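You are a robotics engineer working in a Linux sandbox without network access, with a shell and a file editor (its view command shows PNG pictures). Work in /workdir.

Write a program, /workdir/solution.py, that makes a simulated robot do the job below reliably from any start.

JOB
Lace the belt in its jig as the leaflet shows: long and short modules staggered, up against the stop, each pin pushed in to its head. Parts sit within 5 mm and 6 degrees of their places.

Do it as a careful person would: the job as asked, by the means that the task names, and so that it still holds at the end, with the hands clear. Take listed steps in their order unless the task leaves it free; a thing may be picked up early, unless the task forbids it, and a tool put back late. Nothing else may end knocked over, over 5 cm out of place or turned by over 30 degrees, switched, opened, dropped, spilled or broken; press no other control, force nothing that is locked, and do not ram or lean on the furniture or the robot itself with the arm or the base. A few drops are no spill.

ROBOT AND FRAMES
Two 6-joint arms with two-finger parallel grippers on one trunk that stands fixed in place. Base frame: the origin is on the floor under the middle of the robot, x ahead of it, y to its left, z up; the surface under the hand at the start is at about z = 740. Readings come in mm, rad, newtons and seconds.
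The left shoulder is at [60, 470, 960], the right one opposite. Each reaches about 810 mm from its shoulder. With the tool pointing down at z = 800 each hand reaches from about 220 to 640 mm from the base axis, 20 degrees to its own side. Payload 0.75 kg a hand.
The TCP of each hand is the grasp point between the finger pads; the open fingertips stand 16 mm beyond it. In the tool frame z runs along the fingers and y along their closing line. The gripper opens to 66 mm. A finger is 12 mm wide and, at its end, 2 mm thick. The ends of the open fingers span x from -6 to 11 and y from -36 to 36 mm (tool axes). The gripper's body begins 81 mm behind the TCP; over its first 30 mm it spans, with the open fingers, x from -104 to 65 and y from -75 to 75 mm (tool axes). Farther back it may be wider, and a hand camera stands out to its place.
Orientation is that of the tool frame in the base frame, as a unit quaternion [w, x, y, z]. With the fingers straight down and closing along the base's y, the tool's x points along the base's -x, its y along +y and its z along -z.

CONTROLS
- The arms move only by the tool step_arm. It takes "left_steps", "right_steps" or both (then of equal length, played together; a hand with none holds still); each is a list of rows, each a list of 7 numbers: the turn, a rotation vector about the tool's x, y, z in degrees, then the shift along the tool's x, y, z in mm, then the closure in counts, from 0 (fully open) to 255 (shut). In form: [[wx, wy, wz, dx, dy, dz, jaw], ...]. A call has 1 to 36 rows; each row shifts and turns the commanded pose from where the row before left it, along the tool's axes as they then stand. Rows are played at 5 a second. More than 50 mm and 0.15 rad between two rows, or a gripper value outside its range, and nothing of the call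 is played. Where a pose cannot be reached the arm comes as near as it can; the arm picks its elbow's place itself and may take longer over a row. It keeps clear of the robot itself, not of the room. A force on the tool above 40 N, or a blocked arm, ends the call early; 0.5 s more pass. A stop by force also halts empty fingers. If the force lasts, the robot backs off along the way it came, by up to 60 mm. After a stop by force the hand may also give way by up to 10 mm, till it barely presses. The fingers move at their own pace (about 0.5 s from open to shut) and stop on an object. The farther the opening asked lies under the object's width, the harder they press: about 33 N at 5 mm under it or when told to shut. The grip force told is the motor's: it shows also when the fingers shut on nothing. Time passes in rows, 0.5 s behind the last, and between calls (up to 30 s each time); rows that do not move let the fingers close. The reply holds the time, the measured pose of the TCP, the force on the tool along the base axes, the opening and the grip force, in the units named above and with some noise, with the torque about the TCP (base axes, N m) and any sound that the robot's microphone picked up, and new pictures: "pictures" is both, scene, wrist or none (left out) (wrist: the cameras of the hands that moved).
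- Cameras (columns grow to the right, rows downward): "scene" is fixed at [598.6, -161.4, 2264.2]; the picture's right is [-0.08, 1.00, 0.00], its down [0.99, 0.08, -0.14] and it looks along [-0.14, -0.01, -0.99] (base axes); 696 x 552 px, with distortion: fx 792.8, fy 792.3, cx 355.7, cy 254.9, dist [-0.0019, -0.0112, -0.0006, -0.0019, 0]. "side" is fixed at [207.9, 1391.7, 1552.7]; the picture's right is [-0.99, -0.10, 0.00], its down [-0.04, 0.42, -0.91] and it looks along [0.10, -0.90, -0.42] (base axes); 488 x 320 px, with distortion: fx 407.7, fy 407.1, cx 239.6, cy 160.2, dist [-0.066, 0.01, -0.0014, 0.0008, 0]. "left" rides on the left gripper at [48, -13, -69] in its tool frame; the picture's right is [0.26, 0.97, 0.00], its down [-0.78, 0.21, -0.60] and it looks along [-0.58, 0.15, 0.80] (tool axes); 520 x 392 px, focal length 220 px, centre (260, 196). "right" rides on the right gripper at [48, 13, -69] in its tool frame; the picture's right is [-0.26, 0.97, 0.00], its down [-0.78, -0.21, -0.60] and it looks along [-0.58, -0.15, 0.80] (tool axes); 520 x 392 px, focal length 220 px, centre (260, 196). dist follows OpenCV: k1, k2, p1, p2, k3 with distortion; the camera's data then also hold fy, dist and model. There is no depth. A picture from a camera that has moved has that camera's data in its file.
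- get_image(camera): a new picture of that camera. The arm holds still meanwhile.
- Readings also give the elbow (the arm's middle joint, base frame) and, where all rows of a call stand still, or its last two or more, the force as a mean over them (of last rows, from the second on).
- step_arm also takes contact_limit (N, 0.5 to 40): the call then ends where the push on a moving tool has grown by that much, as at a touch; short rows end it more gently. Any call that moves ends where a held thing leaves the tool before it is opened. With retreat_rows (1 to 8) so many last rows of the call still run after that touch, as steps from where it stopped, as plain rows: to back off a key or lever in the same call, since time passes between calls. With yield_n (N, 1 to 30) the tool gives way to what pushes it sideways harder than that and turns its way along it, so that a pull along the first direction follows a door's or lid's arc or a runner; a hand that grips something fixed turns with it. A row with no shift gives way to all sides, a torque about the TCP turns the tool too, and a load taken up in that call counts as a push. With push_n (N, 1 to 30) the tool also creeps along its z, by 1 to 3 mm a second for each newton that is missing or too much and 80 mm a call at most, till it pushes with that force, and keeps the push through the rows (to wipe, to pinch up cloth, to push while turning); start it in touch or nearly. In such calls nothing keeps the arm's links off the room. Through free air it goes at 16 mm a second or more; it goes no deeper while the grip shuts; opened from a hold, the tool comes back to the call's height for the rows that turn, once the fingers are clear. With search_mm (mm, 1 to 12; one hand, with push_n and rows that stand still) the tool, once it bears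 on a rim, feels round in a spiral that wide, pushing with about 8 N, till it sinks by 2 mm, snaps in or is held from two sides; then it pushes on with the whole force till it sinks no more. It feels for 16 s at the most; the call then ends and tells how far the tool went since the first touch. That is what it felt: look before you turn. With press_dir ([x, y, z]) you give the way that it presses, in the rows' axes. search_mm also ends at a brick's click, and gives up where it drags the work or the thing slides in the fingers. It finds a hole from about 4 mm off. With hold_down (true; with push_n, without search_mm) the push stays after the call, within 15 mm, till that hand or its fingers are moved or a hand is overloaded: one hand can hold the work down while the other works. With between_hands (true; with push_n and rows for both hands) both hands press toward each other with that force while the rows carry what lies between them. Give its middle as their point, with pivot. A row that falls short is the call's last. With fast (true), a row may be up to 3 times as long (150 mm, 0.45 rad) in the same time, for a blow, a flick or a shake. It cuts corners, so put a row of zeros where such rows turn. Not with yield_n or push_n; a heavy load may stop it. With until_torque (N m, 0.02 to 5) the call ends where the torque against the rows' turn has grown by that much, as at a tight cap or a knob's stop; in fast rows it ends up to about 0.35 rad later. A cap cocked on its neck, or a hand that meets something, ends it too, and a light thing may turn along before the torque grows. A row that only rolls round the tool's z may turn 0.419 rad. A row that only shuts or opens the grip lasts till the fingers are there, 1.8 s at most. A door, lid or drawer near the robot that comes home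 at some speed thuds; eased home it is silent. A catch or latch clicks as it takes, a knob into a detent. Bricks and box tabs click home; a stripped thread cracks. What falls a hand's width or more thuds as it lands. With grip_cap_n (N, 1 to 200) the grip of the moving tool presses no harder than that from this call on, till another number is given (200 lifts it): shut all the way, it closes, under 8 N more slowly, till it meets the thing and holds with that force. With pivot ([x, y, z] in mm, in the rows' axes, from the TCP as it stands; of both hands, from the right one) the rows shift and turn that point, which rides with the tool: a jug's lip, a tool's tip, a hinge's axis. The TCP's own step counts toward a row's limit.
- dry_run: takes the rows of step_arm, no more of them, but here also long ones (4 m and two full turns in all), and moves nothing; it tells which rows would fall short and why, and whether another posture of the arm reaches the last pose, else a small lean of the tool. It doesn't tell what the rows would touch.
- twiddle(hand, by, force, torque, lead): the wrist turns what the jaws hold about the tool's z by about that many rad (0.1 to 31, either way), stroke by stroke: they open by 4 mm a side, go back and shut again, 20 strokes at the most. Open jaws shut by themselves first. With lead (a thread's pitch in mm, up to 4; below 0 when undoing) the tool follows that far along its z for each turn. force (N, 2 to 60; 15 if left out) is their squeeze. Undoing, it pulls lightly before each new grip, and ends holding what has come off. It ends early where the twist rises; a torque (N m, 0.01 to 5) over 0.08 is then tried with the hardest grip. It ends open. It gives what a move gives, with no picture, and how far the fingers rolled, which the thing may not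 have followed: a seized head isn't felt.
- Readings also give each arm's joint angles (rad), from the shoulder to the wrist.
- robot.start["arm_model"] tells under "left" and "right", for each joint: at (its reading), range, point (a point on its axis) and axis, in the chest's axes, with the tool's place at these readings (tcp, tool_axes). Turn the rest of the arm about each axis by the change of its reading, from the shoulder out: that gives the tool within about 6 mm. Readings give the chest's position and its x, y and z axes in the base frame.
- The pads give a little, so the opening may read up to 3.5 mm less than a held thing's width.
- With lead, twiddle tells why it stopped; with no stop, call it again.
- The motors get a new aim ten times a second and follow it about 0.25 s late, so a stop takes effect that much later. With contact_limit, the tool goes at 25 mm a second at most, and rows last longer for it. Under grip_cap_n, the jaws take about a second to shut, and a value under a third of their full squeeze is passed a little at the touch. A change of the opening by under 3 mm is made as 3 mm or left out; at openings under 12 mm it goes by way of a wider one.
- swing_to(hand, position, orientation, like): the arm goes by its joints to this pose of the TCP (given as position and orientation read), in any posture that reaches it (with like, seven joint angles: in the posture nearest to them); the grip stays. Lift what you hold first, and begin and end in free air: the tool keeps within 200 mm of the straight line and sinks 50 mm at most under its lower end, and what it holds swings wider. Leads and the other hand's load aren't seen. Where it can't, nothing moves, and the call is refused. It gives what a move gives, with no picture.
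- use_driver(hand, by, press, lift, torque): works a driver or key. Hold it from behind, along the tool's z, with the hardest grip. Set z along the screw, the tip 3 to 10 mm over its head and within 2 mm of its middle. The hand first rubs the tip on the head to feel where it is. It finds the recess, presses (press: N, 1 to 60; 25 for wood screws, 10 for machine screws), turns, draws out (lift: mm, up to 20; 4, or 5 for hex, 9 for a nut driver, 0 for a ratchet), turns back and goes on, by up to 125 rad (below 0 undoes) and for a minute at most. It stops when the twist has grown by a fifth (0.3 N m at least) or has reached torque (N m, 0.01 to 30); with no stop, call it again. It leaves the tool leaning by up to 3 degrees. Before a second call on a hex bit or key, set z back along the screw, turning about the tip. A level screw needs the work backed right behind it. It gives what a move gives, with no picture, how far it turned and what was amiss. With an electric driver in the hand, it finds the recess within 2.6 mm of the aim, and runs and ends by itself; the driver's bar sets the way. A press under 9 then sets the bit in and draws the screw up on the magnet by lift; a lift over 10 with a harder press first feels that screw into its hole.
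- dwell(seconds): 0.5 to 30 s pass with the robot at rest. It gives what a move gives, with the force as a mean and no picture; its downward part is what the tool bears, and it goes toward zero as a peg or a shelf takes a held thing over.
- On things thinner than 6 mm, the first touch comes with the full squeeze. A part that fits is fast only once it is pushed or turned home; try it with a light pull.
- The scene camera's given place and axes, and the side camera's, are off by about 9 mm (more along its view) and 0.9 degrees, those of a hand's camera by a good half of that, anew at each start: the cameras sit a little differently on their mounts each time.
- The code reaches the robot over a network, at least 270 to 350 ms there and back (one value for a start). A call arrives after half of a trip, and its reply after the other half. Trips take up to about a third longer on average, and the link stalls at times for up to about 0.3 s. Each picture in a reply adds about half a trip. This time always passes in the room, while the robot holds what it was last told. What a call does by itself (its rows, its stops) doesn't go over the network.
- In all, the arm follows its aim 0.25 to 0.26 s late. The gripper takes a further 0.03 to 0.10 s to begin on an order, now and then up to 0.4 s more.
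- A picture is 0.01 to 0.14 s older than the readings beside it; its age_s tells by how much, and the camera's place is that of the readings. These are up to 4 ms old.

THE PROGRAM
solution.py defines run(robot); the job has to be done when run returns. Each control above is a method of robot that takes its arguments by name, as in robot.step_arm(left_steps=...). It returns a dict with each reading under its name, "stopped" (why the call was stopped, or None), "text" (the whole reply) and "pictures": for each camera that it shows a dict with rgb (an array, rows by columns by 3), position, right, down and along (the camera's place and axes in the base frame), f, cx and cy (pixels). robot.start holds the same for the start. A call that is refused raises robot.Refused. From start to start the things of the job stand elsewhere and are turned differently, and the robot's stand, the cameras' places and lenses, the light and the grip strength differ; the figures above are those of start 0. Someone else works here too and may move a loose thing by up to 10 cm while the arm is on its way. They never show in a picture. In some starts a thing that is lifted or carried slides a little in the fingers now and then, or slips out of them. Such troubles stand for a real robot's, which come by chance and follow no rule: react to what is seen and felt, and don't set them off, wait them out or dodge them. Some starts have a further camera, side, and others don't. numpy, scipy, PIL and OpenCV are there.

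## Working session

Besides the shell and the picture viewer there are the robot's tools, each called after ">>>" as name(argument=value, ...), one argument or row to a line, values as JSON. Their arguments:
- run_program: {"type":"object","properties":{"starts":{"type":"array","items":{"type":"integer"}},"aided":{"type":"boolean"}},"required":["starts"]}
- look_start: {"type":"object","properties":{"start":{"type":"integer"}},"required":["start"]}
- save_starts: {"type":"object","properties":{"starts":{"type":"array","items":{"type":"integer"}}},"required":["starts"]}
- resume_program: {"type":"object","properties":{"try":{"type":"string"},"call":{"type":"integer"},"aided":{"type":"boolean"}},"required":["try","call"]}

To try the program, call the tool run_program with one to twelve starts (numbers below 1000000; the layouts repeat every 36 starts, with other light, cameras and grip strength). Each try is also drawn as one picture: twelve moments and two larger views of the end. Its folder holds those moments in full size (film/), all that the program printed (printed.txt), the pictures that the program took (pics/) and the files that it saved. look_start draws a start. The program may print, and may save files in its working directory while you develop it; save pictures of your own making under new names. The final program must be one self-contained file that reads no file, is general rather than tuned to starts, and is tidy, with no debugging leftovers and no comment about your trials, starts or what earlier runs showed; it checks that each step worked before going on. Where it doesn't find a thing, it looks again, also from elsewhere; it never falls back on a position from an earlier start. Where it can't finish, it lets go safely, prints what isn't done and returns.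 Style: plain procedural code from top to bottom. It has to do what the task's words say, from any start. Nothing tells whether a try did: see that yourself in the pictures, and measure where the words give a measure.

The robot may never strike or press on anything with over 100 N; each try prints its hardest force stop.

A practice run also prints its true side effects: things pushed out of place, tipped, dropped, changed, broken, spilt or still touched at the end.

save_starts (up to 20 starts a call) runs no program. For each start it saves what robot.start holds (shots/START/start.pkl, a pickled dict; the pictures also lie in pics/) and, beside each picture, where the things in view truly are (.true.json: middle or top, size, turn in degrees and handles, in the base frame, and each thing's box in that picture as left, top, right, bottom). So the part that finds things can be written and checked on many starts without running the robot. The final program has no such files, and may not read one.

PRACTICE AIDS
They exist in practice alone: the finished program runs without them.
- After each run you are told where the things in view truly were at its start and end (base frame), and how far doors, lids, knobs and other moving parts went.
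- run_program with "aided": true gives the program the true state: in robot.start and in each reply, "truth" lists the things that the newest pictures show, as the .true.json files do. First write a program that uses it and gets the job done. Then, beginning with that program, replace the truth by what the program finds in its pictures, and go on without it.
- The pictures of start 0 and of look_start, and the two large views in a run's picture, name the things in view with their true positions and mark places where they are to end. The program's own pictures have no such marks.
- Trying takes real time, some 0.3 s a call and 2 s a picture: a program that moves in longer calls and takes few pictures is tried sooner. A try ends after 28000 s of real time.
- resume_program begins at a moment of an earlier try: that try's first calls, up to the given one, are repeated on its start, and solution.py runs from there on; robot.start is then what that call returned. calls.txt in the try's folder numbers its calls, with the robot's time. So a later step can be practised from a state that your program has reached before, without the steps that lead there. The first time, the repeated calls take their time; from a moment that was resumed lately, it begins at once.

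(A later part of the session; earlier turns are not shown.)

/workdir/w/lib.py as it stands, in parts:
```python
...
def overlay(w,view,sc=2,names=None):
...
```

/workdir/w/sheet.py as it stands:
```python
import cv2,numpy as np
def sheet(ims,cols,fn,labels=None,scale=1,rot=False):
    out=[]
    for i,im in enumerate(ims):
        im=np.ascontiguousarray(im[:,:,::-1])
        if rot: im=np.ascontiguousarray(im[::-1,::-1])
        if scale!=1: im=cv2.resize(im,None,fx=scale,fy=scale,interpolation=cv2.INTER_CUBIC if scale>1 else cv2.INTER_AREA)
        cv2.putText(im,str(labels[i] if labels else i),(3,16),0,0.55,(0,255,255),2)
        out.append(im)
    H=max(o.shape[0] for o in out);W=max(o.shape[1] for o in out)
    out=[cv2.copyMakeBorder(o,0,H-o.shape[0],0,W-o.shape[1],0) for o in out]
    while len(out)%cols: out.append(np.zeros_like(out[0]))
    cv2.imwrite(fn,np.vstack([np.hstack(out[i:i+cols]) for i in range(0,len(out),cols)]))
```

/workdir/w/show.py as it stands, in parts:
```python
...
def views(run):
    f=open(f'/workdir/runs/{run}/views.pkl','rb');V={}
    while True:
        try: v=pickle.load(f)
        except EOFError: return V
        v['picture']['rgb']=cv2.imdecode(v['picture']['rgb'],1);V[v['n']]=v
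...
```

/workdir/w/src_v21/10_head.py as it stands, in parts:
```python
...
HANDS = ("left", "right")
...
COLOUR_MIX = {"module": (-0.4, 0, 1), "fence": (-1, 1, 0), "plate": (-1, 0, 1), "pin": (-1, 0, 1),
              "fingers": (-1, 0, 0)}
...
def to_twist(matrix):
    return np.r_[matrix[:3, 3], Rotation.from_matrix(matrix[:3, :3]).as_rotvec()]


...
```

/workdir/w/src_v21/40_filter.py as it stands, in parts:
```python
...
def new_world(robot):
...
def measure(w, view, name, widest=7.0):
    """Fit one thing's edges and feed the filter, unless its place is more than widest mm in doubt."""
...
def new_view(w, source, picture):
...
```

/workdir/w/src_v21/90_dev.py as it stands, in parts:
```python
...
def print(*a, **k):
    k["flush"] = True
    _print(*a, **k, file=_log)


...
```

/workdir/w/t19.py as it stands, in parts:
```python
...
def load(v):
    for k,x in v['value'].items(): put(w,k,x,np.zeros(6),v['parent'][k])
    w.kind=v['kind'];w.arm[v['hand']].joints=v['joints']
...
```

View /workdir/runs/042_start217/film.png

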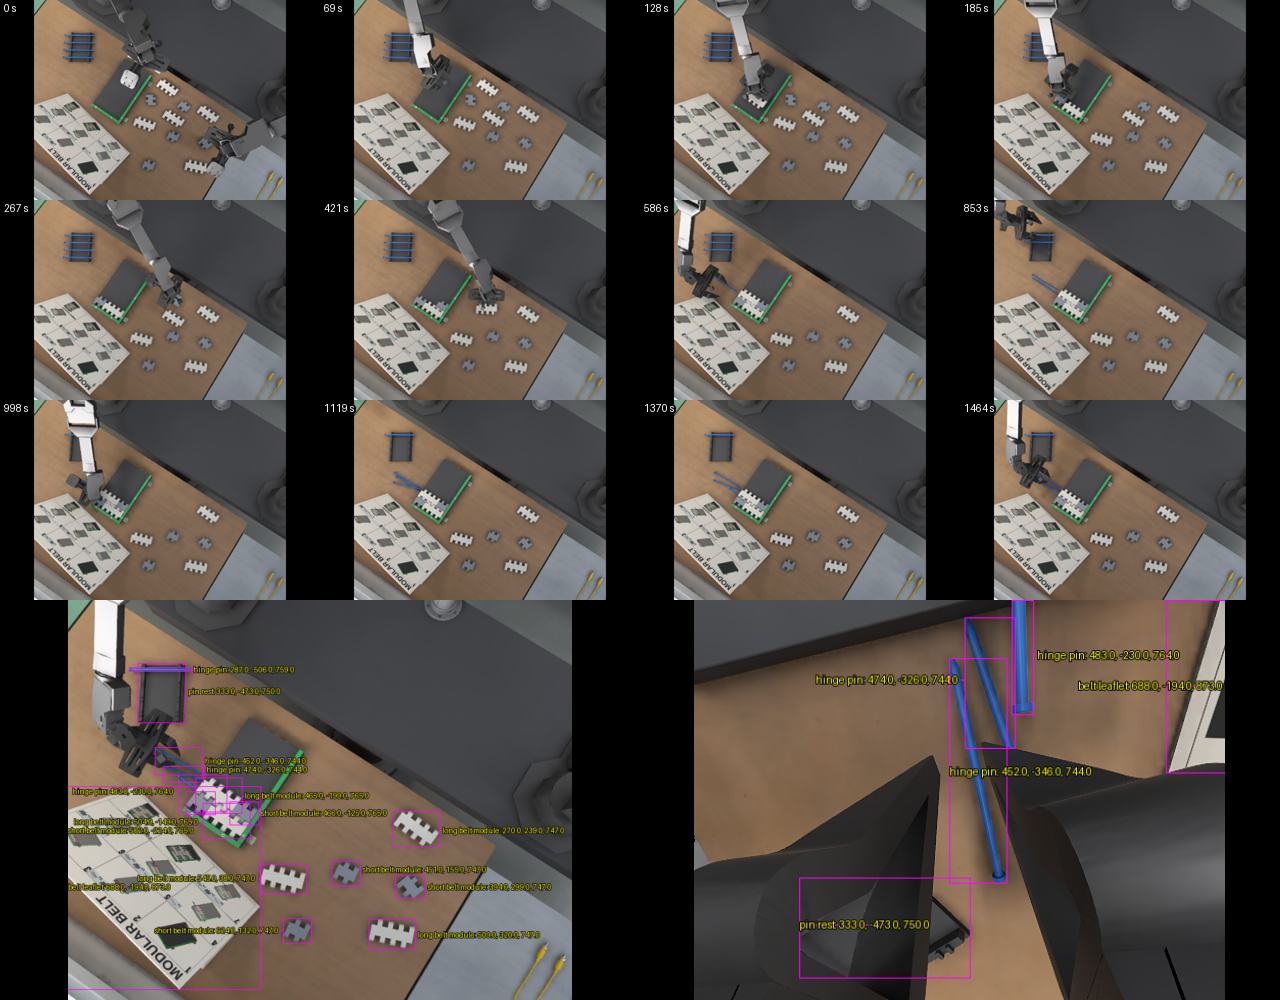

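```bash
cd /workdir && cat w/show.py && python w/show.py 042_start217 56,57,72,87,88,98 1
```

```text
import sys,pickle,cv2,numpy as np; sys.path.insert(0,'/workdir/w')
from sheet import sheet
def views(run):
    f=open(f'/workdir/runs/{run}/views.pkl','rb');V={}
    while True:
        try: v=pickle.load(f)
        except EOFError: return V
        v['picture']['rgb']=cv2.imdecode(v['picture']['rgb'],1);V[v['n']]=v
if __name__=='__main__':
    V=views(sys.argv[1]);ns=[int(a) for a in sys.argv[2].split(',')];sc=float(sys.argv[3]) if len(sys.argv)>3 else 1.5
    crop=[int(a) for a in sys.argv[4].split(',')] if len(sys.argv)>4 else (0,520,0,392);ims=[]
    for n in ns:
        v=V[n];im=cv2.resize(v['picture']['rgb'],None,fx=sc,fy=sc,interpolation=cv2.INTER_CUBIC)
        if 'raw' not in sys.argv:
          for name,ok,U in v['marks']:
            for u in U: cv2.circle(im,(int((u[0]+.5)*sc*16-8),int((u[1]+.5)*sc*16-8)),16,(255,0,0) if ok else (255,0,255),-1,cv2.LINE_AA,4)
        ims.append(im[int(crop[2]*sc):int(crop[3]*sc),int(crop[0]*sc):int(crop[1]*sc)])
    sheet(ims,max(1,min(len(ns),int(1700//ims[0].shape[1]))),'/workdir/w/a.png',labels=ns)
```

View /workdir/w/a.png

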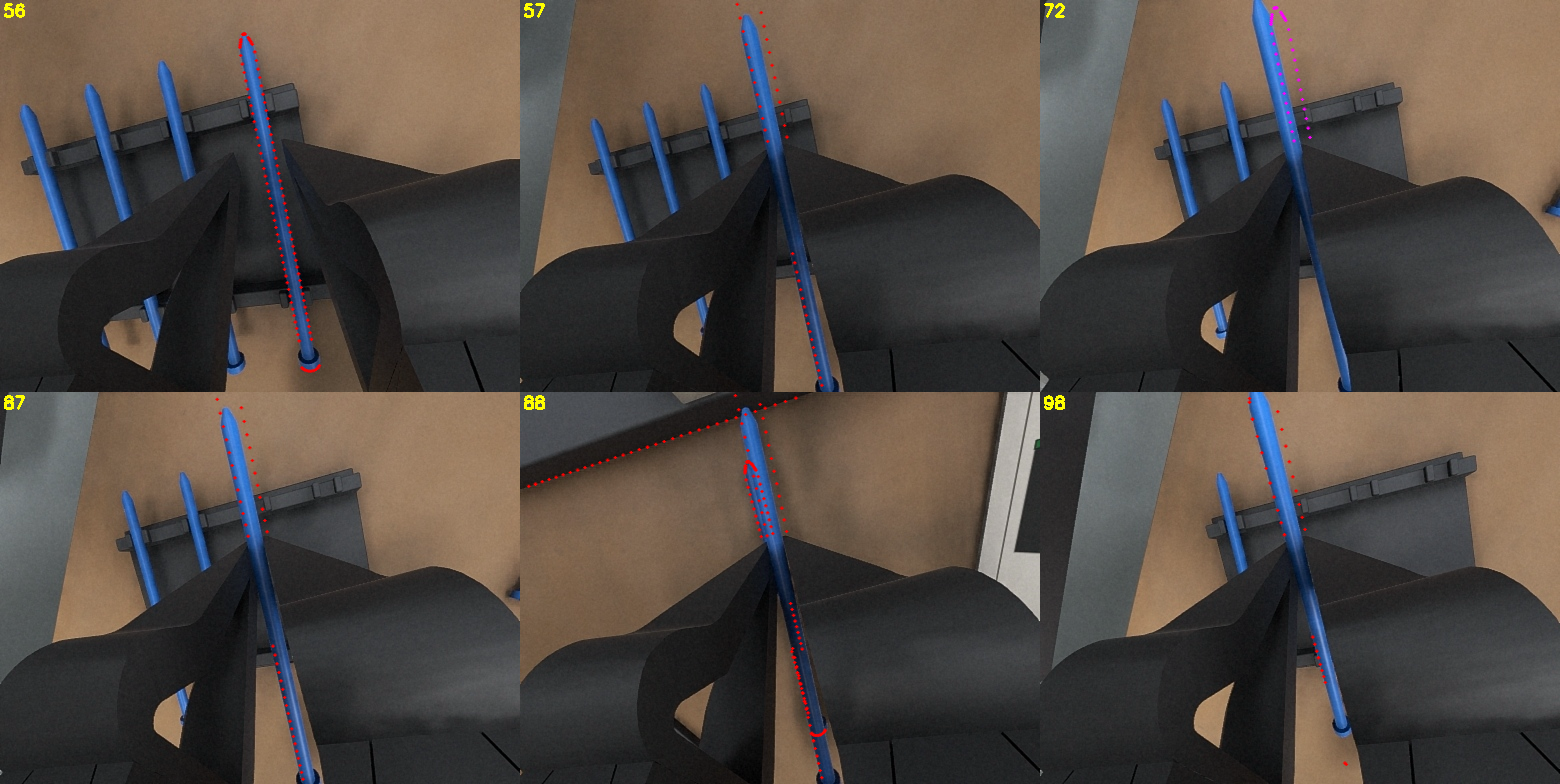

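```bash
cd /workdir && sed -n 1,76p runs/042_start217/log.txt | cut -c1-200; cat src/30_edges.py | sed -n 1,181p; cat w/lib.py
```

```text
  search ('long', 'short', 'pin') missing [0, 0, 0] {'long 1': [505.0, 319.0], 'long 2': [259.0, 5.0], 'long 3': [263.0, 241.0], 'long 4': [469.0, 6.0], 'long 5': [371.0, 110.0], 'short 1': [388.0, 30
  look 1 c9 r get_bearings/get_bearings  o=66.0 | jig=94 s4=98
  look 2 c11 r get_bearings/get_bearings  o=66.0 | jig=99
  look 3 c14 r get_bearings/get_bearings  o=66.0 | jig=99 s4=100 l2=100
== lay (0, 0) call 18 t=0 cpu=26
  take right long 2 [ 263.1   11.8  740. ] -94 half 180 tip [  6.2 -21.3   3.5] tilt 10 close 0
  look 4 c23 r locate/approach long 2 at [ 267.8    5.9  740. ] -93.9 slope 0.0 o=20.1 | l2=100 jig=92 s2=91 s4=100 l4=100
  look 5 c25 r locate/approach long 2 at [ 267.9    5.3  740. ] -93.9 slope 0.0 o=20.1 | l2=100 jig=97 s2=75 s4=100 l4=100
  look 6 c27 r locate/approach long 2 at [ 268.6    5.2  740. ] -94.0 slope 0.0 o=20.1 | l2=100 s2=52 s4=97 l4=100
  look 7 c32 r locate/take long 2 at [ 268.     5.2  740. ] -94.1 slope -0.0 o=20.4 | l2=99 s4=89
  look 8 c35 r check_load/take long 2 in jig [-102.6 -259.8   22.5   -0.2    0.4  176.5] hand [20.4 -9.9 27.2] o=10.5 | l2=99 jig=97 s2=78 l4=100
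  look 9 c38 r check_load/slide_in long 2 in jig [ 62.9 -75.   25.7  -0.5  -0.9   0.1] hand [ 20.5 -10.   27.2] o=10.5 | l2=99 jig=94
  look 10 c40 r check_load/slide_in long 2 in jig [ 53.4 -34.4   5.3   0.5  -0.    0.2] hand [ 20.5 -10.   27.2] o=10.5 | l2=99 jig=90 l4=92
  look 11 c42 r check_load/slide_in long 2 in jig [ 50.5 -25.9   1.2  -0.1  -0.1  -0. ] hand [ 20.5 -10.   27.2] o=10.5 | l2=98 jig=89 l4=95
  look 12 c46 r locate/release long 2 at [ 505.9 -149.8  758. ] -90.3 slope 0.0 o=19.4 | l2=99 jig=96 l4=97
   belt 0L[-0.8  0.  -0.1]
== lay (0, 1) call 46 t=0 cpu=28
  take right short 4 [368.  -30.9 740. ] -147 half 0 tip [  6.2 -21.3   3.5] tilt 10 close 0
  look 13 c50 r locate/approach short 4 at [368.4 -29.6 740. ] -146.8 slope 0.0 o=19.4 | s4=100 l4!0 s2=93
  look 14 c52 r locate/approach short 4 at [368.4 -29.2 740. ] -146.8 slope 0.0 o=19.4 | s4=100 l4!0 s2=95
  look 15 c54 r locate/approach short 4 at [368.5 -28.9 740. ] -146.8 slope 0.0 o=19.4 | s4=100 l4!0 s2=95
  spot short 4 True [ 369.7  -27.5  740.    -0.    -0.  -148.7]
  look 16 c59 r locate/take short 4 at [369.7 -27.5 740. ] -148.7 slope 0.0 o=20.1 | s4=100 s2=92
  look 17 c62 r check_load/take short 4 in jig [ -74.4 -159.4   19.5   -1.9    1.6  -55.1] hand [ 19.9 -10.4  27.8] o=10.5 | s4=97 l4!0 s2=93
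  look 18 c64 r check_load/slide_in short 4 in jig [130.  -70.   28.8   0.3   0.3  -0.5] hand [ 20.  -10.4  27.7] o=10.5 | s4=96 jig=97 l2=98
  look 19 c66 r check_load/slide_in short 4 in jig [126.7 -37.5   3.5  -0.3  -0.2   0.2] hand [ 19.9 -10.3  27.6] o=10.5 | s4=98 l2=90
  look 20 c68 r check_load/slide_in short 4 in jig [124.5 -25.8   0.5  -0.5  -0.3   0. ] hand [ 19.9 -10.3  27.6] o=10.5 | s4=98 jig=83 l2=90
  look 21 c72 r locate/release short 4 at [ 505.7 -224.4  758. ] -90.6 slope 0.0 o=19.4 | s4=100 jig=98 l2=98 l4!0
   belt 0L[-1.1  0.3 -0.1] 0R[-1.1  0.  -0.3]
== lay (1, 0) call 72 t=0 cpu=30
  take left short 2 [ 307.2  122.5  740. ] -103 half 180 tip [  6.2 -21.3   3.5] tilt 10 close 0
  spot short 2 True [ 307.   122.6  740.     0.    -0.  -103.2]
  look 22 c78 l locate/approach short 2 at [ 306.8  123.   740. ] -103.0 slope 0.0 o=20.1 | s2=99 l5=100 l3=99 s3=100 s1=94
  look 23 c80 l locate/approach short 2 at [ 307.  123.  740.] -103.0 slope 0.0 o=20.1 | s2=100 l5=100 l3=76 s3=100
  look 24 c82 l locate/approach short 2 at [ 307.1  122.9  740. ] -102.9 slope 0.0 o=20.1 | s2=100 l5=98 l3=76
  look 25 c86 l check_load/take short 2 in jig [-222.6 -226.7   27.1   -0.1    0.3  167.3] hand [20.5 -6.3 23. ] o=10.5 | s2=98 l5=100 l3=98 s1=65
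  look 26 c88 l check_load/bring_near short 2 in jig [-181.9 -232.     3.7    0.    -0.4   90.6] hand [20.6 -6.2 23. ] o=10.5 | s2=95 l5=100 l4!12
  look 27 c92 l locate/release short 2 at [ 299.8   78.5  740. ] -0.2 slope -0.0 o=19.7 | s2=97 l5=100 jig=93 l4!0
  take right short 2 [ 299.8   78.5  740. ] -0 half 0 tip [  6.2 -21.3   3.5] tilt 10 close 0
  look 28 c99 r locate/approach short 2 at [ 298.9   77.4  740. ] 0.0 slope -0.0 o=19.4 | s2=100 jig=93 l5=100
  look 29 c101 r locate/approach short 2 at [ 299.1   77.3  740. ] -0.0 slope 0.0 o=19.4 | s2=98 l5=100 jig=87
  look 30 c103 r locate/approach short 2 at [ 299.2   77.3  740. ] -0.0 slope 0.0 o=19.4 | s2=96 l5=100 jig=80
  look 31 c108 r locate/take short 2 at [ 299.2   77.3  740. ] -0.1 slope 0.0 o=19.4 | s2=100 l5=100
  look 32 c111 r check_load/take short 2 in jig [-175.7 -235.5   20.8   -0.4   -0.3   90.1] hand [18.3 -9.7 26.7] o=10.5 | s2=93 l5=100 jig=85
  look 33 c114 r check_load/slide_in short 2 in jig [  35.4 -114.2   25.7   -0.7   -1.     0.3] hand [18.3 -9.7 26.7] o=10.5 | s2=95 jig=97
  look 34 c116 r check_load/slide_in short 2 in jig [ 26.5 -85.5   4.9   0.    0.3   0. ] hand [18.3 -9.8 26.6] o=10.5 | s2=98 jig=93
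  look 35 c122 r check_load/slide_in short 2 in jig [ 26.2 -63.5   0.4  -0.3  -0.3   0.2] hand [18.3 -9.8 26.5] o=10.5 | s2=87 jig=100 l2=98 l4!0
  look 36 c126 r locate/release short 2 at [ 468.6 -124.5  758. ] -90.1 slope 0.0 o=19.7 | s2=100 jig=100 l2=100 s4=57 l4!0
   belt 0L[-0.   0.1  0.2] 0R[-0.5  0.2  0.1] 1L[-0.3  0.2  0.1]
== lay (1, 1) call 126 t=0 cpu=35
  take right long 4 [ 479.7    9.8  740. ] -77 half 0 tip [  6.2 -21.3   3.5] tilt 10 close 0
  spot long 4 False [479.5   9.8 740.    0.    0.  -76.8]
  look 37 c130 r locate/approach long 4 at [ 479.5    9.8  740. ] -76.8 slope -0.0 o=19.7 | l4!0 jig=100 s2=82 l5=100 s3=95
Mishap: long 4 is not where it was.
== lay (1, 1) call 130 t=0 cpu=37
  search ['long'] missing [0] {'long 1': [382.0, 111.0], 'long 3': [513.0, 318.0], 'long 4': [273.0, 238.0], 'long 5': [548.0, 38.0]}
  take left long 1 [ 381.9  110.6  740. ] -91 half 0 tip [  6.2 -21.3   3.5] tilt 10 close 0
  look 38 c140 l locate/approach long 1 at [ 381.3  110.9  740. ] -90.7 slope 0.0 o=19.7 | l1=100
  look 39 c142 l locate/approach long 1 at [ 381.2  111.   740. ] -90.7 slope 0.0 o=19.7 | l1=100
  look 40 c144 l locate/approach long 1 at [ 381.2  111.1  740. ] -90.7 slope 0.0 o=19.7 | l1=100
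  look 41 c148 l check_load/take long 1 in jig [-209.9 -151.1   26.5    0.1    0.1   -0.1] hand [20.5 -6.3 23.4] o=10.5 | l1=99
  look 42 c150 l check_load/bring_near long 1 in jig [-161.4 -173.6    3.    -0.3    0.3   30.1] hand [20.6 -6.3 23.4] o=10.5 | l1=99
  look 43 c154 l locate/release long 1 at [ 360.6   57.8  740. ] -59.7 slope 0.0 o=19.4 | l1=99
  take right long 1 [ 360.6   57.8  740. ] -60 half 0 tip [  6.2 -21.3   3.5] tilt 10 close 0
  look 44 c161 r locate/approach long 1 at [ 360.3   57.3  740. ] -59.7 slope 0.0 o=19.7 | l1=99 l4=100
  look 45 c163 r locate/approach long 1 at [ 360.7   57.6  740. ] -59.6 slope 0.0 o=19.7 | l1=99
  look 46 c165 r locate/approach long 1 at [ 360.9   57.9  740. ] -59.6 slope 0.0 o=19.7 | l1=99
  spot long 1 True [360.6  60.9 740.   -0.   -0.  -61. ]
  look 47 c170 r locate/take long 1 at [ 360.6   60.9  740. ] -61.0 slope 0.0 o=19.7 | l1=98
  look 48 c173 r check_load/take long 1 in jig [-162.2 -173.6   22.1   -0.3   -0.1   30.7] hand [19.6 -9.7 26.8] o=10.5 | l1=96
  look 49 c175 r check_load/slide_in long 1 in jig [ 107.4 -112.7   27.    -0.2   -0.1   -0.4] hand [19.6 -9.8 26.8] o=10.5 | l1=98 jig=97 s2=87
  look 50 c177 r check_load/slide_in long 1 in jig [103.5 -88.    2.8  -0.1  -0.2  -0. ] hand [19.5 -9.8 26.8] o=10.5 | l1=98 jig=89 s2=76
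  look 51 c181 r check_load/slide_in long 1 in jig [ 99.4 -63.3   0.3  -0.1  -0.1   0.2] hand [19.5 -9.8 26.8] o=10.5 | l1=96 jig=88 l2=88 s2=94
  look 52 c185 r locate/release long 1 at [ 468.8 -199.1  758. ] -90.1 slope -0.0 o=19.7 | l1=98 jig=97 s4=97 l2=98 s2=93
   belt 0L[-0.2  0.1  0.1] 0R[-0.6  0.2 -0.2] 1L[-0.6  0.1  0.1] 1R[-0.7  0.6  0.1]
== pin (0,) call 185 t=0 cpu=44
# ---------------------------------------------------------------- edges of things

def stretch(start, end, outward, count, channel, margin=0.1):
    """Samples of a straight edge; each row is point, direction, outward side and picture channel."""
    start, way = np.array(start, float), np.subtract(end, start)
    points = start + np.linspace(margin, 1 - margin, count)[:, None] * way
    return np.hstack([points, np.tile(np.r_[way / norm(way), outward, CHANNELS.index(channel)], (count, 1))])


def arc(centre, spokes, radius, outward, channel):
    """Samples of a circle round the x axis, like those of stretch; outward is 1, or -1 for a hole."""
    count = len(spokes)
    return np.c_[centre + radius * spokes, np.cross((1, 0, 0), spokes), outward * spokes,
                 np.full(count, CHANNELS.index(channel))]


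def end_face(half, end):
    """The bore and the lower rim of a module's left (end = -1) or right (end = 1) face."""
    angles = np.radians(np.arange(0, 360, 20))
    spokes, centre = np.c_[0 * angles, end * np.sin(angles), -np.cos(angles)], (end * half, end * HINGE, RADIUS)
    return [arc(centre, spokes, BORE, -1, "module"), arc(centre, spokes[:4], RADIUS, 1, "module"),
            stretch((end * half, -end * BODY, 0), (end * half, end * HINGE, 0), (0, 0, -1), 10, "module")]


def module_edges(kind, eye):
    half, edges = (CELLS[kind] * CELL - 1) / 2, []
    for cell in range(CELLS[kind]):
        x, side = knuckle_x(kind, cell), 1 if cell % 2 else -1
        gap = (max(-half, x - CELL + KNUCKLE / 2), min(half, x + CELL - KNUCKLE / 2))
        edges.append(stretch((gap[0], -side * BODY, THICK), (gap[1], -side * BODY, THICK), (0, -side, 0), 5, "module"))
        toward = (side * eye[1] - HINGE, eye[2] - RADIUS)
        grazing = np.arctan2(toward[1], toward[0]) - np.arccos(min(RADIUS / norm(toward), 1.0))
        rim = [(side * (HINGE + RADIUS * np.cos(a)), RADIUS + RADIUS * np.sin(a))
               for a in (np.pi / 2, max(grazing, 0.0) / 2 + np.pi / 5, grazing)]
        for flank in (-1, 1):
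            at = x + flank * KNUCKLE / 2
            edges.append(stretch((at, side * BODY, THICK), (at, *rim[0]), (flank, 0, 0), 4, "module", 0.18))
            if grazing < 0.9:
                edges.append(stretch((at, *rim[0]), (at, *rim[1]), (flank, 0, 0), 2, "module", 0.2))
        if grazing > -0.3:
            outward = (0, side * np.cos(grazing), np.sin(grazing))
            edges.append(stretch((x - KNUCKLE / 2, *rim[2]), (x + KNUCKLE / 2, *rim[2]), outward, 5, "module"))
    for end in (-1, 1):
        edges.append(stretch((end * half, -BODY, THICK), (end * half, BODY, THICK), (end, 0, 0), 8, "module"))
        if end * eye[0] - half > 0.35 * eye[2] and norm(eye) < 180:
            edges += end_face(half, end)
    return np.vstack(edges)


def jig_edges(eye):
    """The rim of the fence's top face, and the open sides of the plate as they stand out against the table."""
    inner, outer, right, near, edges = BEVEL, FENCE_WIDTH - BEVEL, JIG_WIDTH, -JIG_LENGTH, []
    rims = [((-inner, 0), (-inner, near), (1, 0), "fence"), ((-outer, outer), (-outer, near), (-1, 0), "fence"),
            ((0, inner), (right, inner), (0, -1), "fence"), ((-outer, outer), (right, outer), (0, 1), "fence"),
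            ((right, 0), (right, outer), (1, 0), "fence"), ((-outer, near), (0, near), (0, -1), "fence"),
            ((right, 0), (right, near), (1, 0), "plate"), ((0, near), (right, near), (0, -1), "plate")]
    for start, end, facing, channel in rims:
        foot = channel == "plate" and np.dot(facing, eye[:2] - start) > 0
        z = FENCE_HEIGHT if channel == "fence" else -JIG_HEIGHT * foot
        count = 4 + int(norm(np.subtract(end, start)) / 5)
        edges.append(stretch((*start, z), (*end, z), (0, 0, -1) if foot else (*facing, 0), count, channel, 0.4 / count))
    return np.vstack(edges)


def pin_edges(eye):
    away = np.hypot(eye[1], eye[2])
    toward, across = np.array([0, eye[1], eye[2]]) / away, np.array([0, -eye[2], eye[1]]) / away
    axis, edges = np.array([1.0, 0, 0]), []
    for side in (-1, 1):
        out = side * across + toward * PIN_RADIUS / away
        shoulder, neck = (PIN_CONE - PIN_HALF) * axis + PIN_RADIUS * out, (PIN_HALF - 10) * axis + PIN_RADIUS * out
        edges += [stretch(shoulder, neck, out, 40, "pin", 0.015),
                  stretch(-PIN_HALF * axis + 0.4 * PIN_RADIUS * out, shoulder, out, 6, "pin", 0.2)]
    for end, radius, span, count in ((1, HEAD_RADIUS, 1.0, 12), (-1, 0.4 * PIN_RADIUS, 0.4, 6)):
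        facing, angles = 1 if end * eye[0] < PIN_HALF else -1, np.linspace(-span, span, count)
        spokes = np.outer(facing * np.cos(angles), toward) + np.outer(np.sin(angles), across)
        edges.append(arc(end * PIN_HALF * axis, spokes, radius, 1, "pin"))
        edges[-1][:, 6:9] = end * axis
    return np.vstack(edges)


def finger_edges(opening):
    edges = []
    for side in (-1, 1):
        y = side * opening / 2
        edges += [stretch((TIP_BACK, y, TIP_Z), (-17.4, y + 4 * side, -24), (-0.3, -side, 0), 24, "fingers"),
                  stretch((TIP_BACK, y, TIP_Z), (TIP_FRONT, y, TIP_Z), (0, 0, 1), 8, "fingers", 0.15),
                  stretch((TIP_FRONT, y + 2.3 * side, TIP_Z), (11.8, y + 12.9 * side, -9), (1, 0.2 * side, 0.2), 20,
                          "fingers")]
    return np.vstack(edges)


def finger_mask(picture, mount, opening):
    """The pixels of a hand camera that its own fingers cover."""
    mask = np.zeros(picture["rgb"].shape[:2], np.uint8)
    blade = [(TIP_BACK, 0, TIP_Z), (TIP_FRONT, 0, TIP_Z), (TIP_FRONT, 2.3, TIP_Z),
             *product((-28, 22), (4, 34), (-52,))]
    root = [(14, 8, -24), (14, 32, -38), (14, 44, -50), *product((-40, 14), (4, 60), (-64, -78))]
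    for side, corners in product((-1, 1), (blade, root)):
        pixels = project(picture, apply(inv(mount), np.add(corners, (0, opening / 2, 0)) * (1, side, 1)))
        cv2.fillConvexPoly(mask, cv2.convexHull(np.round(pixels).astype(np.int32)), 1)
    return cv2.dilate(mask, np.ones((9, 9), np.uint8)) > 0


def covered(kind, points, eye):
    """Which of the points a module hides from the eye; all are given in the module's frame."""
    hidden = np.zeros(len(points), bool)
    for level in (THICK, RADIUS, 2.0):
        below = (points[:, 2] < level - 1.5) & (eye[2] > level)
        share = (level - points[:, 2]) / np.maximum(eye[2] - points[:, 2], 1.0)
        x, y = (points + share[:, None] * (eye - points))[:, :2].T
        for x0, x1, y0, y1 in outline(kind)[0]:
            hidden |= below & (x > x0 - 1) & (x < x1 + 1) & (y > min(y0, y1) - 1.5) & (y < max(y0, y1) + 1.5)
    return hidden


def linearise(picture, place, samples):
    """Pixels of edge samples, their outward normals, and how the pixels move with a twist of the thing."""
    points = apply(place, samples[:, :3])
    depth = np.maximum(points[:, 2:], 1.0)
    lens = place[None, :2, :3] - (points[:, :2] / depth)[:, :, None] * place[2, :3]
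    lens *= picture["f"] / depth[:, :, None]
    along, outward = (lens @ samples[:, 3:6, None])[..., 0], (lens @ samples[:, 6:9, None])[..., 0]
    normals = along[:, ::-1] * (-1, 1) / (norm(along, axis=1, keepdims=True) + 1e-9)
    normals *= np.sign((normals * outward).sum(1, keepdims=True))
    return project(picture, points), normals, np.concatenate([lens, np.cross(samples[:, None, :3], lens)], -1)


def nearest_edges(view, samples, pixels, normals, radius):
    """How far outward of each sample the picture turns darker, and whether it does so at all."""
    steps = np.arange(-radius - 1.5, radius + 1.6, 0.5)
    line = pixels[:, None] + steps[None, :, None] * normals[:, None]
    channel = np.broadcast_to(samples[:, 9:], line.shape[:2])
    values = map_coordinates(view.channels, [channel, line[..., 1], line[..., 0]], order=1, mode="nearest")
    fall = values[:, :-2] - values[:, 2:]
    before, middle, after, steps = fall[:, :-2], fall[:, 1:-1], fall[:, 2:], steps[2:-2]
    merit = middle * np.exp(-0.5 * (steps / (radius + 0.5)) ** 2) * (middle >= np.maximum(before, after))
    best = np.arange(len(pixels)), merit.argmax(1)
    curve = np.minimum(before[best] - 2 * middle[best] + after[best], -1e-6)
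    return steps[best[1]] + 0.25 * np.clip((before[best] - after[best]) / curve, -1, 1), merit[best] > 3.5


def likely_starts(view, samples, pixels, normals, motion, spread):
    """Draws from the prior under which the edges meet the picture best."""
    draws = np.random.default_rng(0).normal(size=(int(min(60 * spread ** 1.5, 4000)), 6)) * 1.3
    score = np.zeros(len(draws))
    for channel in np.unique(samples[:, 9]).astype(int):
        use = np.flatnonzero(samples[:, 9] == channel)[::2]
        blur = np.clip(spread / 5, 1.0, 4.0)
        down, right = np.gradient(cv2.GaussianBlur(view.channels[channel], (0, 0), blur) * blur)
        at = (pixels[use] + np.einsum("nij,kj->kni", motion[use], draws)).astype(np.float32)
        fall = -cv2.remap(right, at, None, cv2.INTER_LINEAR) * normals[use, 0]
        fall -= cv2.remap(down, at, None, cv2.INTER_LINEAR) * normals[use, 1]
        score += np.tanh(fall / 12).sum(1)
    return [np.zeros(6), *draws[np.argsort(-score)[:5]]]


def fit_edges(view, samples, mean, root, start, radius):
    """The pose near mean (prior: root times a unit normal) that lays the edges on those of the picture."""
    glow, even, sloping = GLOW.get(CHANNELS[int(samples[0, 9])], (0.0, 0.2, 0.0))
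    x = samples[:, 0] - samples[:, 0].mean()
    glows, state = np.c_[even + 0 * x, sloping * x / (x.std() + 1)], np.r_[start, 0.0, 0.0]
    for radius in (radius, 0.6 * radius + 0.8, 0.3 * radius + 1.4, 2.0, 1.5):
        place = mean @ from_twist(root @ state[:6])
        pixels, normals, motion = linearise(view.picture, place, samples)
        offset, found = nearest_edges(view, samples, pixels, normals, radius)
        slopes = np.einsum("ni,nij->nj", normals, motion)
        jac = np.c_[slopes @ root, glows]
        goal = offset - glow + jac[:, :6] @ state[:6]
        for _ in range(3):
            weight = found / EDGE_NOISE ** 2 / (1 + ((goal - jac @ state) / max(0.4, radius / 4)) ** 2)
            state = np.linalg.solve(jac.T @ (jac * weight[:, None]) + np.eye(8), jac.T @ (weight * goal))
    slopes = np.c_[slopes, glows]
    information = slopes.T @ (slopes * weight[:, None]) + np.diag([0] * 6 + [1] * 2)
    pull = slopes.T @ (weight * (offset - glow))
    tie = information[:6, 6:] @ inv(information[6:, 6:])
    return SimpleNamespace(place=place, quality=np.mean(found & (np.abs(goal - jac @ state) < 0.8)),
                           information=information[:6, :6] - tie @ information[6:, :6],
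                           pull=pull[:6] - tie @ pull[6:], surprise=norm(state[:6]))


import sys,pickle,json,glob,time; sys.path.insert(0,'/workdir/w')
for _f in sorted(glob.glob('/workdir/src/[1-8]*.py')): exec(compile(open(_f).read(),_f,'exec'))
from sheet import sheet
np.set_printoptions(precision=2, suppress=True, linewidth=190)
def overlay(w,view,sc=2,names=None):
    im=view.picture['rgb'].copy()
    cs=cv2.findContours(view.hidden.astype(np.uint8),cv2.RETR_LIST,cv2.CHAIN_APPROX_NONE)[0];cv2.drawContours(im,cs,-1,(255,255,0),1)
    im=cv2.resize(im,None,fx=sc,fy=sc,interpolation=cv2.INTER_CUBIC)
    for n in names or view.quality:
        if n not in w.kind and 'fingers' not in n: continue
        M=relative(w,view.camera,n)[0];E=visible_edges(w,view,n,M)
        for u in project(view.picture,apply(M,E[:,:3])):
            cv2.circle(im,(int((u[0]+.5)*sc*16-8),int((u[1]+.5)*sc*16-8)),16,(255,0,0) if n in view.seen else (255,0,255),-1,cv2.LINE_AA,4)
    return im
```

```bash
cd /workdir && ls runs/042_start217/pics | head -30; head -30 runs/042_start217/calls.txt; cat > w/q1.py <<'E'
from lib import *
from show import views
V=views('042_start217')
for n in (1,2,3,4,8,20,56,57,100):
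    v=V[n]; t=to_twist(v['value']['right camera']); print(n, t[:3], np.degrees(t[3:]))
E
cd w && python q1.py
```

```text
000_left.json
000_left.png
000_right.json
000_right.png
000_scene.json
000_scene.png
000_side.json
000_side.png
009_scene.json
009_scene.png
013_right.json
013_right.png
016_right.json
016_right.png
021_right.json
021_right.png
023_left.json
023_left.png
025_right.json
025_right.png
032_right.json
032_right.png
035_right.json
035_right.png
037_right.json
037_right.png
043_right.json
043_right.png
047_right.json
047_right.png
1 0.9 s swing_to
2 2.1 s swing_to
3 9.5 s step_arm
4 17.6 s step_arm
5 25.4 s step_arm
6 25.7 s get_image
7 58.9 s step_arm
8 63.0 s step_arm
9 63.4 s get_image
10 69.2 s step_arm
11 69.5 s get_image
12 77.8 s step_arm
13 83.3 s step_arm
14 83.7 s get_image
15 85.7 s step_arm
16 86.0 s get_image
17 87.6 s step_arm
18 87.9 s get_image
19 89.3 s step_arm
20 97.3 s step_arm
21 100.0 s step_arm
22 101.0 s swing_to
23 101.3 s get_image
24 104.1 s step_arm
25 104.5 s get_image
26 106.9 s step_arm
27 107.3 s get_image
28 109.5 s step_arm
29 111.2 s step_arm
30 112.8 s step_arm
1 [ 41.16   6.46 -60.52] [-26.43 -33.6   99.57]
2 [ 41.26   6.39 -60.51] [-26.53 -33.6   99.55]
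3 [ 41.34   6.79 -60.33] [-26.42 -33.91  99.56]
4 [ 41.4    7.19 -60.18] [-26.3  -34.21  99.58]
8 [ 41.38   7.33 -60.14] [-26.24 -34.26  99.6 ]
20 [ 41.43   7.79 -60.1 ] [-26.09 -34.52  99.63]
56 [ 41.55   7.94 -60.16] [-26.12 -34.57  99.64]
57 [ 41.53   8.06 -60.05] [-26.12 -34.59  99.65]
100 [ 41.77   8.3  -59.91] [-26.26 -34.7   99.61]
```

>>> save_starts(
  starts=[217],
)

```text
shots/217: start.pkl, pics/000_scene.true.json, pics/000_right.true.json, pics/000_left.true.json, pics/000_side.true.json
```

```bash
cd /workdir/w && cat > q2.py <<'E'
from lib import *
from types import SimpleNamespace as NS
start=pickle.load(open('/workdir/shots/217/start.pkl','rb'))
w=new_world(NS(start=start))
def d(m): t=to_twist(m); return np.r_[t[:3],np.degrees(t[3:])]
ims=[]
for h in HANDS:
    print(h,'stated',d(w.value[h+' camera']))
    v=new_view(w,h,start['pictures'][h]); ims.append(overlay(w,v,1.5,[h+' fingers']))
    print(measure(w,v,h+' fingers',80.), v.quality, d(w.value[h+' camera']), np.sqrt(np.diag(w.cov)[w.index[h+' camera']]))
    ims.append(overlay(w,v,1.5,[h+' fingers']))
sheet(ims,2,'/workdir/w/a.png')
E
python q2.py
```

```text
left stated [ 47.42 -12.76 -70.48 -31.09 -24.04  72.44]
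True {'left fingers': np.float64(0.9903846153846154)} [ 41.01 -10.11 -68.59 -31.43 -24.5   72.25] [0.32 0.32 0.22 0.   0.   0.  ]
right stated [ 48.31  12.47 -69.58 -25.58 -33.44 100.88]
True {'right fingers': np.float64(0.8557692307692307)} [ 41.17   6.48 -60.5  -26.42 -33.62  99.57] [0.33 0.31 0.25 0.   0.   0.  ]
```

View /workdir/w/a.png

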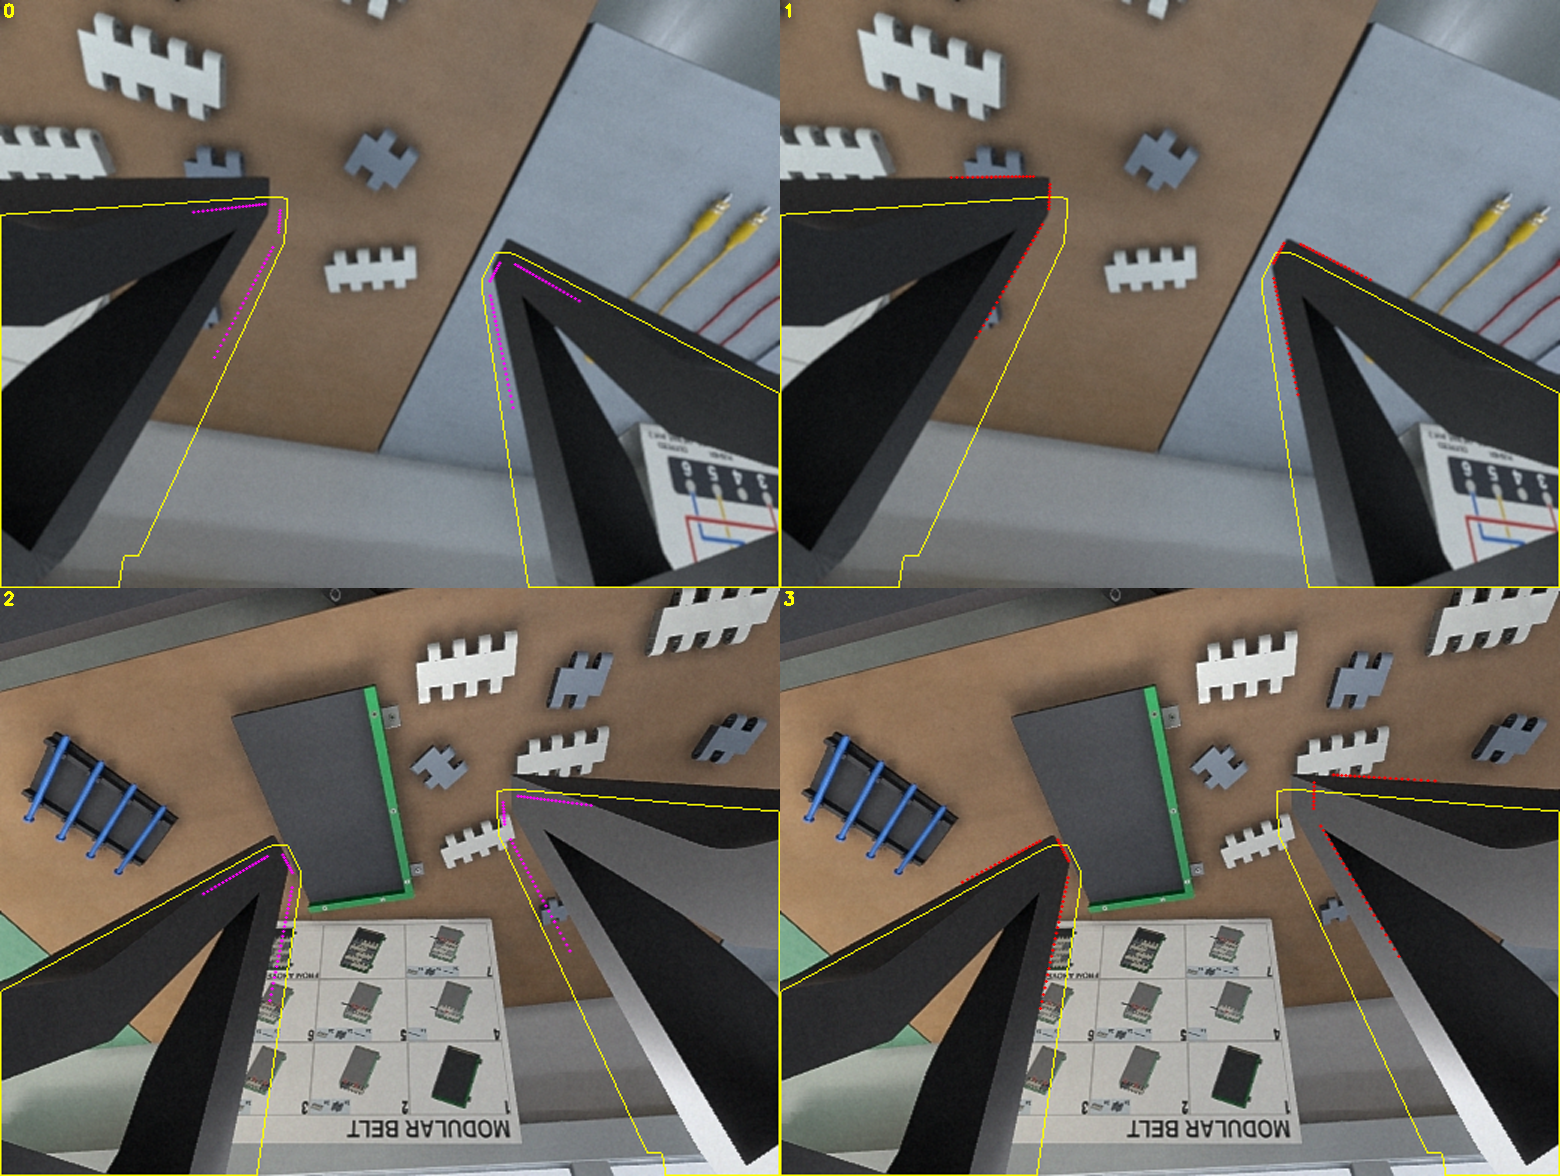

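```bash
cd /workdir/w && ls ../shots | wc -l && cat > q3.py <<'E'
from lib import *
import lib
from types import SimpleNamespace as NS
def d(m): t=to_twist(m); return np.r_[t[:3],np.degrees(t[3:])]
mixes=[(-1,0,0),(-1,0,0.5),(-1,0,0.75),(-1,0,1)]
for s in sorted(glob.glob('/workdir/shots/*/start.pkl'),key=lambda p:int(p.split('/')[-2])):
    start=pickle.load(open(s,'rb'))
    for h in HANDS:
        out=[]
        for mix in mixes:
            COLOUR_MIX['fingers']=mix
            w=new_world(NS(start=start)); m0=d(w.value[h+' camera'])[:3]
            v=new_view(w,h,start['pictures'][h])
            ok=measure(w,v,h+' fingers',80.)
            out.append((ok,v.quality.get(h+' fingers',0),d(w.value[h+' camera'])[:3]-m0))
        ref=out[1][2]
        print(s.split('/')[-2],h[0],np.round(ref,1),' '.join(f"{'=' if o else '!'}{int(q*100)}/{norm(m-ref):.1f}" for o,q,m in out))
E
python q3.py
```

```text
41
0 l [-1.1 -0.7 -3.1] =100/0.0 =100/0.0 =100/0.0 !44/3.4
0 r [-0.  -2.6 -3. ] =99/0.0 =99/0.0 =95/0.1 =88/0.1
1 l [-3.3  4.   2. ] =99/0.1 =99/0.0 =99/0.1 =55/0.3
1 r [-0.8 -3.   1.8] =97/0.0 =94/0.0 =64/0.4 =52/1.0
2 l [-1.9  7.2  2.4] =99/0.1 =98/0.0 =94/0.3 =70/0.5
2 r [-4.   4.6 -1.8] =97/0.1 =85/0.0 =82/0.0 =76/0.2
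3 l [-6.8  1.5 12.6] =98/0.0 =98/0.0 =97/0.0 =65/0.2
3 r [1.3 1.8 0.5] =95/0.0 =96/0.0 =97/0.1 =84/0.1
4 l [-3.4  0.7  2.6] =100/0.0 =100/0.0 =100/0.0 =56/18.0
4 r [-5.6  1.2 -2.7] =96/0.1 =94/0.0 =88/0.1 =77/0.2
5 l [-11.6   9.8   1.6] =97/0.0 =97/0.0 =96/0.0 =71/0.2
5 r [-1.4  4.2  7.4] =93/14.9 =90/0.0 =89/0.0 =66/14.7
6 l [ 0.7 -3.3  5.8] =100/0.0 =100/0.0 =100/0.0 =52/4.7
6 r [-7.1  7.2  1.9] =99/0.0 =98/0.0 =98/0.0 =84/0.2
7 l [  7.   -6.  -11.9] =100/0.0 =100/0.0 =100/0.1 =52/2.3
7 r [ 5.4  0.9 -4.8] =100/0.0 =100/0.0 =91/0.1 =84/0.4
8 l [ 1.8  0.8 -4.2] =100/0.0 =100/0.0 =100/0.0 =86/0.1
8 r [-2.2  3.5  3.4] =99/0.0 =100/0.0 =99/0.0 =97/0.2
9 l [ 1.5  0.5 -6.3] =100/0.1 =100/0.0 =100/0.1 =50/1.4
9 r [-1.5  3.9  0.4] =96/0.1 =87/0.0 =59/2.8 !18/4.2
10 l [-2.4 -1.4  4.4] =99/0.0 =99/0.0 =97/0.1 !42/5.2
10 r [-7.3  5.5  2.8] =100/0.1 =100/0.0 =100/0.0 =95/0.1
11 l [ 1.3  2.  -6.9] =98/0.0 =98/0.0 =98/0.1 =98/0.2
11 r [-1.8  2.   1. ] =97/0.0 =97/0.0 =86/0.1 =74/0.3
12 l [-5.  -1.6  1.2] =96/0.1 =97/0.0 =92/0.1 =62/0.9
12 r [-5.8  2.4 -2. ] =97/0.1 =95/0.0 =91/0.2 =87/0.3
13 l [-0.7  0.6 -3. ] =99/0.1 =99/0.0 =98/0.1 =59/0.2
13 r [-0.1  3.2 -6.5] =99/0.0 =99/0.0 =86/0.0 =75/0.1
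14 l [-4.3 -2.3 -1.4] =92/0.0 =92/0.0 =92/0.1 !36/5.1
14 r [-2.6  1.4 -0.7] =93/0.2 =97/0.0 =98/0.1 =93/0.2
15 l [ 2.6 -4.  -3. ] =100/0.0 =100/0.0 =100/0.0 !48/5.7
15 r [1.  4.7 3. ] =99/0.1 =99/0.0 =99/0.1 =99/0.3
16 l [6.3 5.8 0.1] =99/0.1 =99/0.0 =99/0.1 =60/0.5
16 r [-4.3  0.7  8.1] =91/0.0 =89/0.0 =73/0.5 =59/0.7
17 l [-2.7  3.  -7.6] =100/0.0 =100/0.0 =100/0.0 =50/13.0
17 r [ 2.5 -2.2 -4.2] =99/0.0 =99/0.0 =98/0.0 =92/0.1
18 l [-0.1  3.8  4.6] =97/0.1 =96/0.0 =94/0.1 =51/0.1
18 r [ 6.1  2.6 -6.9] =98/0.1 =98/0.0 =99/0.0 =92/0.3
19 l [-2.9  2.6  6.9] =100/0.1 =99/0.0 =99/0.1 =60/0.2
19 r [-2.3 -0.8 -0.6] =95/0.0 =95/0.0 =83/0.1 =75/0.2
20 l [-2.2  4.1  1.1] =99/0.0 =99/0.0 =99/0.0 =66/0.1
20 r [-0.5 -3.1  0.7] =100/0.0 =99/0.0 =97/0.0 =69/0.3
21 l [ 0.4  3.8 -0.4] =98/0.0 =98/0.0 =98/0.0 !42/3.8
21 r [ 0.7  5.3 -0. ] =100/0.0 =99/0.0 =98/0.0 =79/0.4
22 l [-0.9  0.1 -5.6] =100/0.1 =100/0.0 =100/0.0 !47/5.7
22 r [-5.4  2.1  0.5] =99/0.0 =98/0.0 =96/0.1 =82/0.2
23 l [  9.2   1.6 -12.7] =98/0.3 =96/0.0 =94/0.2 =56/1.3
23 r [ 3.3  0.9 -6. ] =98/0.1 =96/0.0 =92/0.1 =90/0.3
24 l [ 6.4 -0.8  5.1] =100/0.0 =100/0.0 =100/0.1 =50/3.3
24 r [0.1 1.7 4. ] =100/0.0 =100/0.0 =100/0.0 =100/0.1
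25 l [0.2 2.1 0.2] =96/0.1 =97/0.0 =97/0.1 !46/2.1
25 r [ 2.2 -1.5  3.8] =96/0.1 =95/0.0 =94/0.1 =69/0.1
26 l [ 3.4 -5.1 -7.3] =91/0.3 =91/0.0 =90/0.1 =66/2.8
26 r [ 3.4 -3.  -6.7] =87/0.2 =93/0.0 =86/0.2 =69/0.4
27 l [ 2.  -0.5  4.7] =100/0.0 =100/0.0 =99/0.1 !47/5.2
27 r [3.7 5.7 4.6] =97/0.1 =93/0.0 =86/0.6 =85/0.3
28 l [ 2.2  3.1 -3.2] =100/0.1 =95/0.0 =91/0.0 !46/5.0
28 r [-2.9 -2.2  4.3] =92/0.0 =92/0.0 =91/0.0 =64/0.2
29 l [-2.3  4.2 10.8] =99/0.0 =99/0.0 =99/0.1 =66/0.3
29 r [-1.3 -0.7  0.6] =99/0.0 =99/0.0 =99/0.0 =96/0.1
30 l [ 3.9 -2.3 -6.1] =98/0.0 =98/0.0 =96/0.1 =66/0.4
30 r [-4.2  0.6 -6.2] =92/0.1 =91/0.0 =91/0.1 =82/0.5
31 l [-4.5 -2.4 -1.8] =97/0.2 =97/0.0 =98/0.2 =60/0.4
31 r [-6.5  1.8 -0.4] =99/0.1 =97/0.0 =97/0.2 =97/0.5
32 l [-2.3  3.6  2.5] =99/0.0 =98/0.0 =98/0.0 =59/0.1
32 r [-0.1  1.9  0.2] =100/0.0 =100/0.0 =100/0.0 =91/0.2
33 l [0.3 3.2 1.7] =98/0.0 =99/0.0 =100/0.0 !41/3.6
33 r [-1.9  1.5  4.6] =95/0.1 =87/0.0 =63/6.1 !44/5.2
34 l [ 7.1  0.1 -1.6] =96/0.2 =98/0.0 =97/0.2 !33/7.3
34 r [-5.3  1.3  3.7] =96/0.2 =98/0.0 =98/0.1 =89/0.3
35 l [ 3.5 -1.7 -7.3] =98/0.1 =98/0.0 =92/0.2 =58/0.2
35 r [-4.6 -1.1  8.9] =88/0.2 =90/0.0 =95/0.2 =79/0.5
55 l [-0.9  0.5  3.6] =99/0.1 =99/0.0 =99/0.0 =55/16.0
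55 r [-6.5  2.8  1.5] =90/7.5 =88/0.0 =91/0.2 =91/0.4
65 l [ 2.4  1.9 -1.1] =100/0.0 =100/0.0 =99/0.0 =56/9.9
65 r [ 0.2  3.2 -6.6] =100/0.0 =100/0.0 =100/0.0 =100/0.1
68 l [-4.2  2.6  1.4] =99/0.0 =99/0.0 =98/0.1 =67/0.4
68 r [-0.7  1.9  1.9] =95/0.1 =92/0.0 =82/0.1 =75/0.1
101 l [-2.9 -3.5 -0.8] =97/0.0 =97/0.0 =97/0.0 =76/0.2
101 r [-4.  -3.4  1.7] =92/0.2 =91/0.0 =82/0.2 =75/0.3
217 l [-6.4  2.7  1.9] =99/0.0 =99/0.0 =98/0.0 !38/7.2
217 r [-5.1 -0.5  2.9] =85/8.5 =87/0.0 =89/0.3 =86/0.3
```

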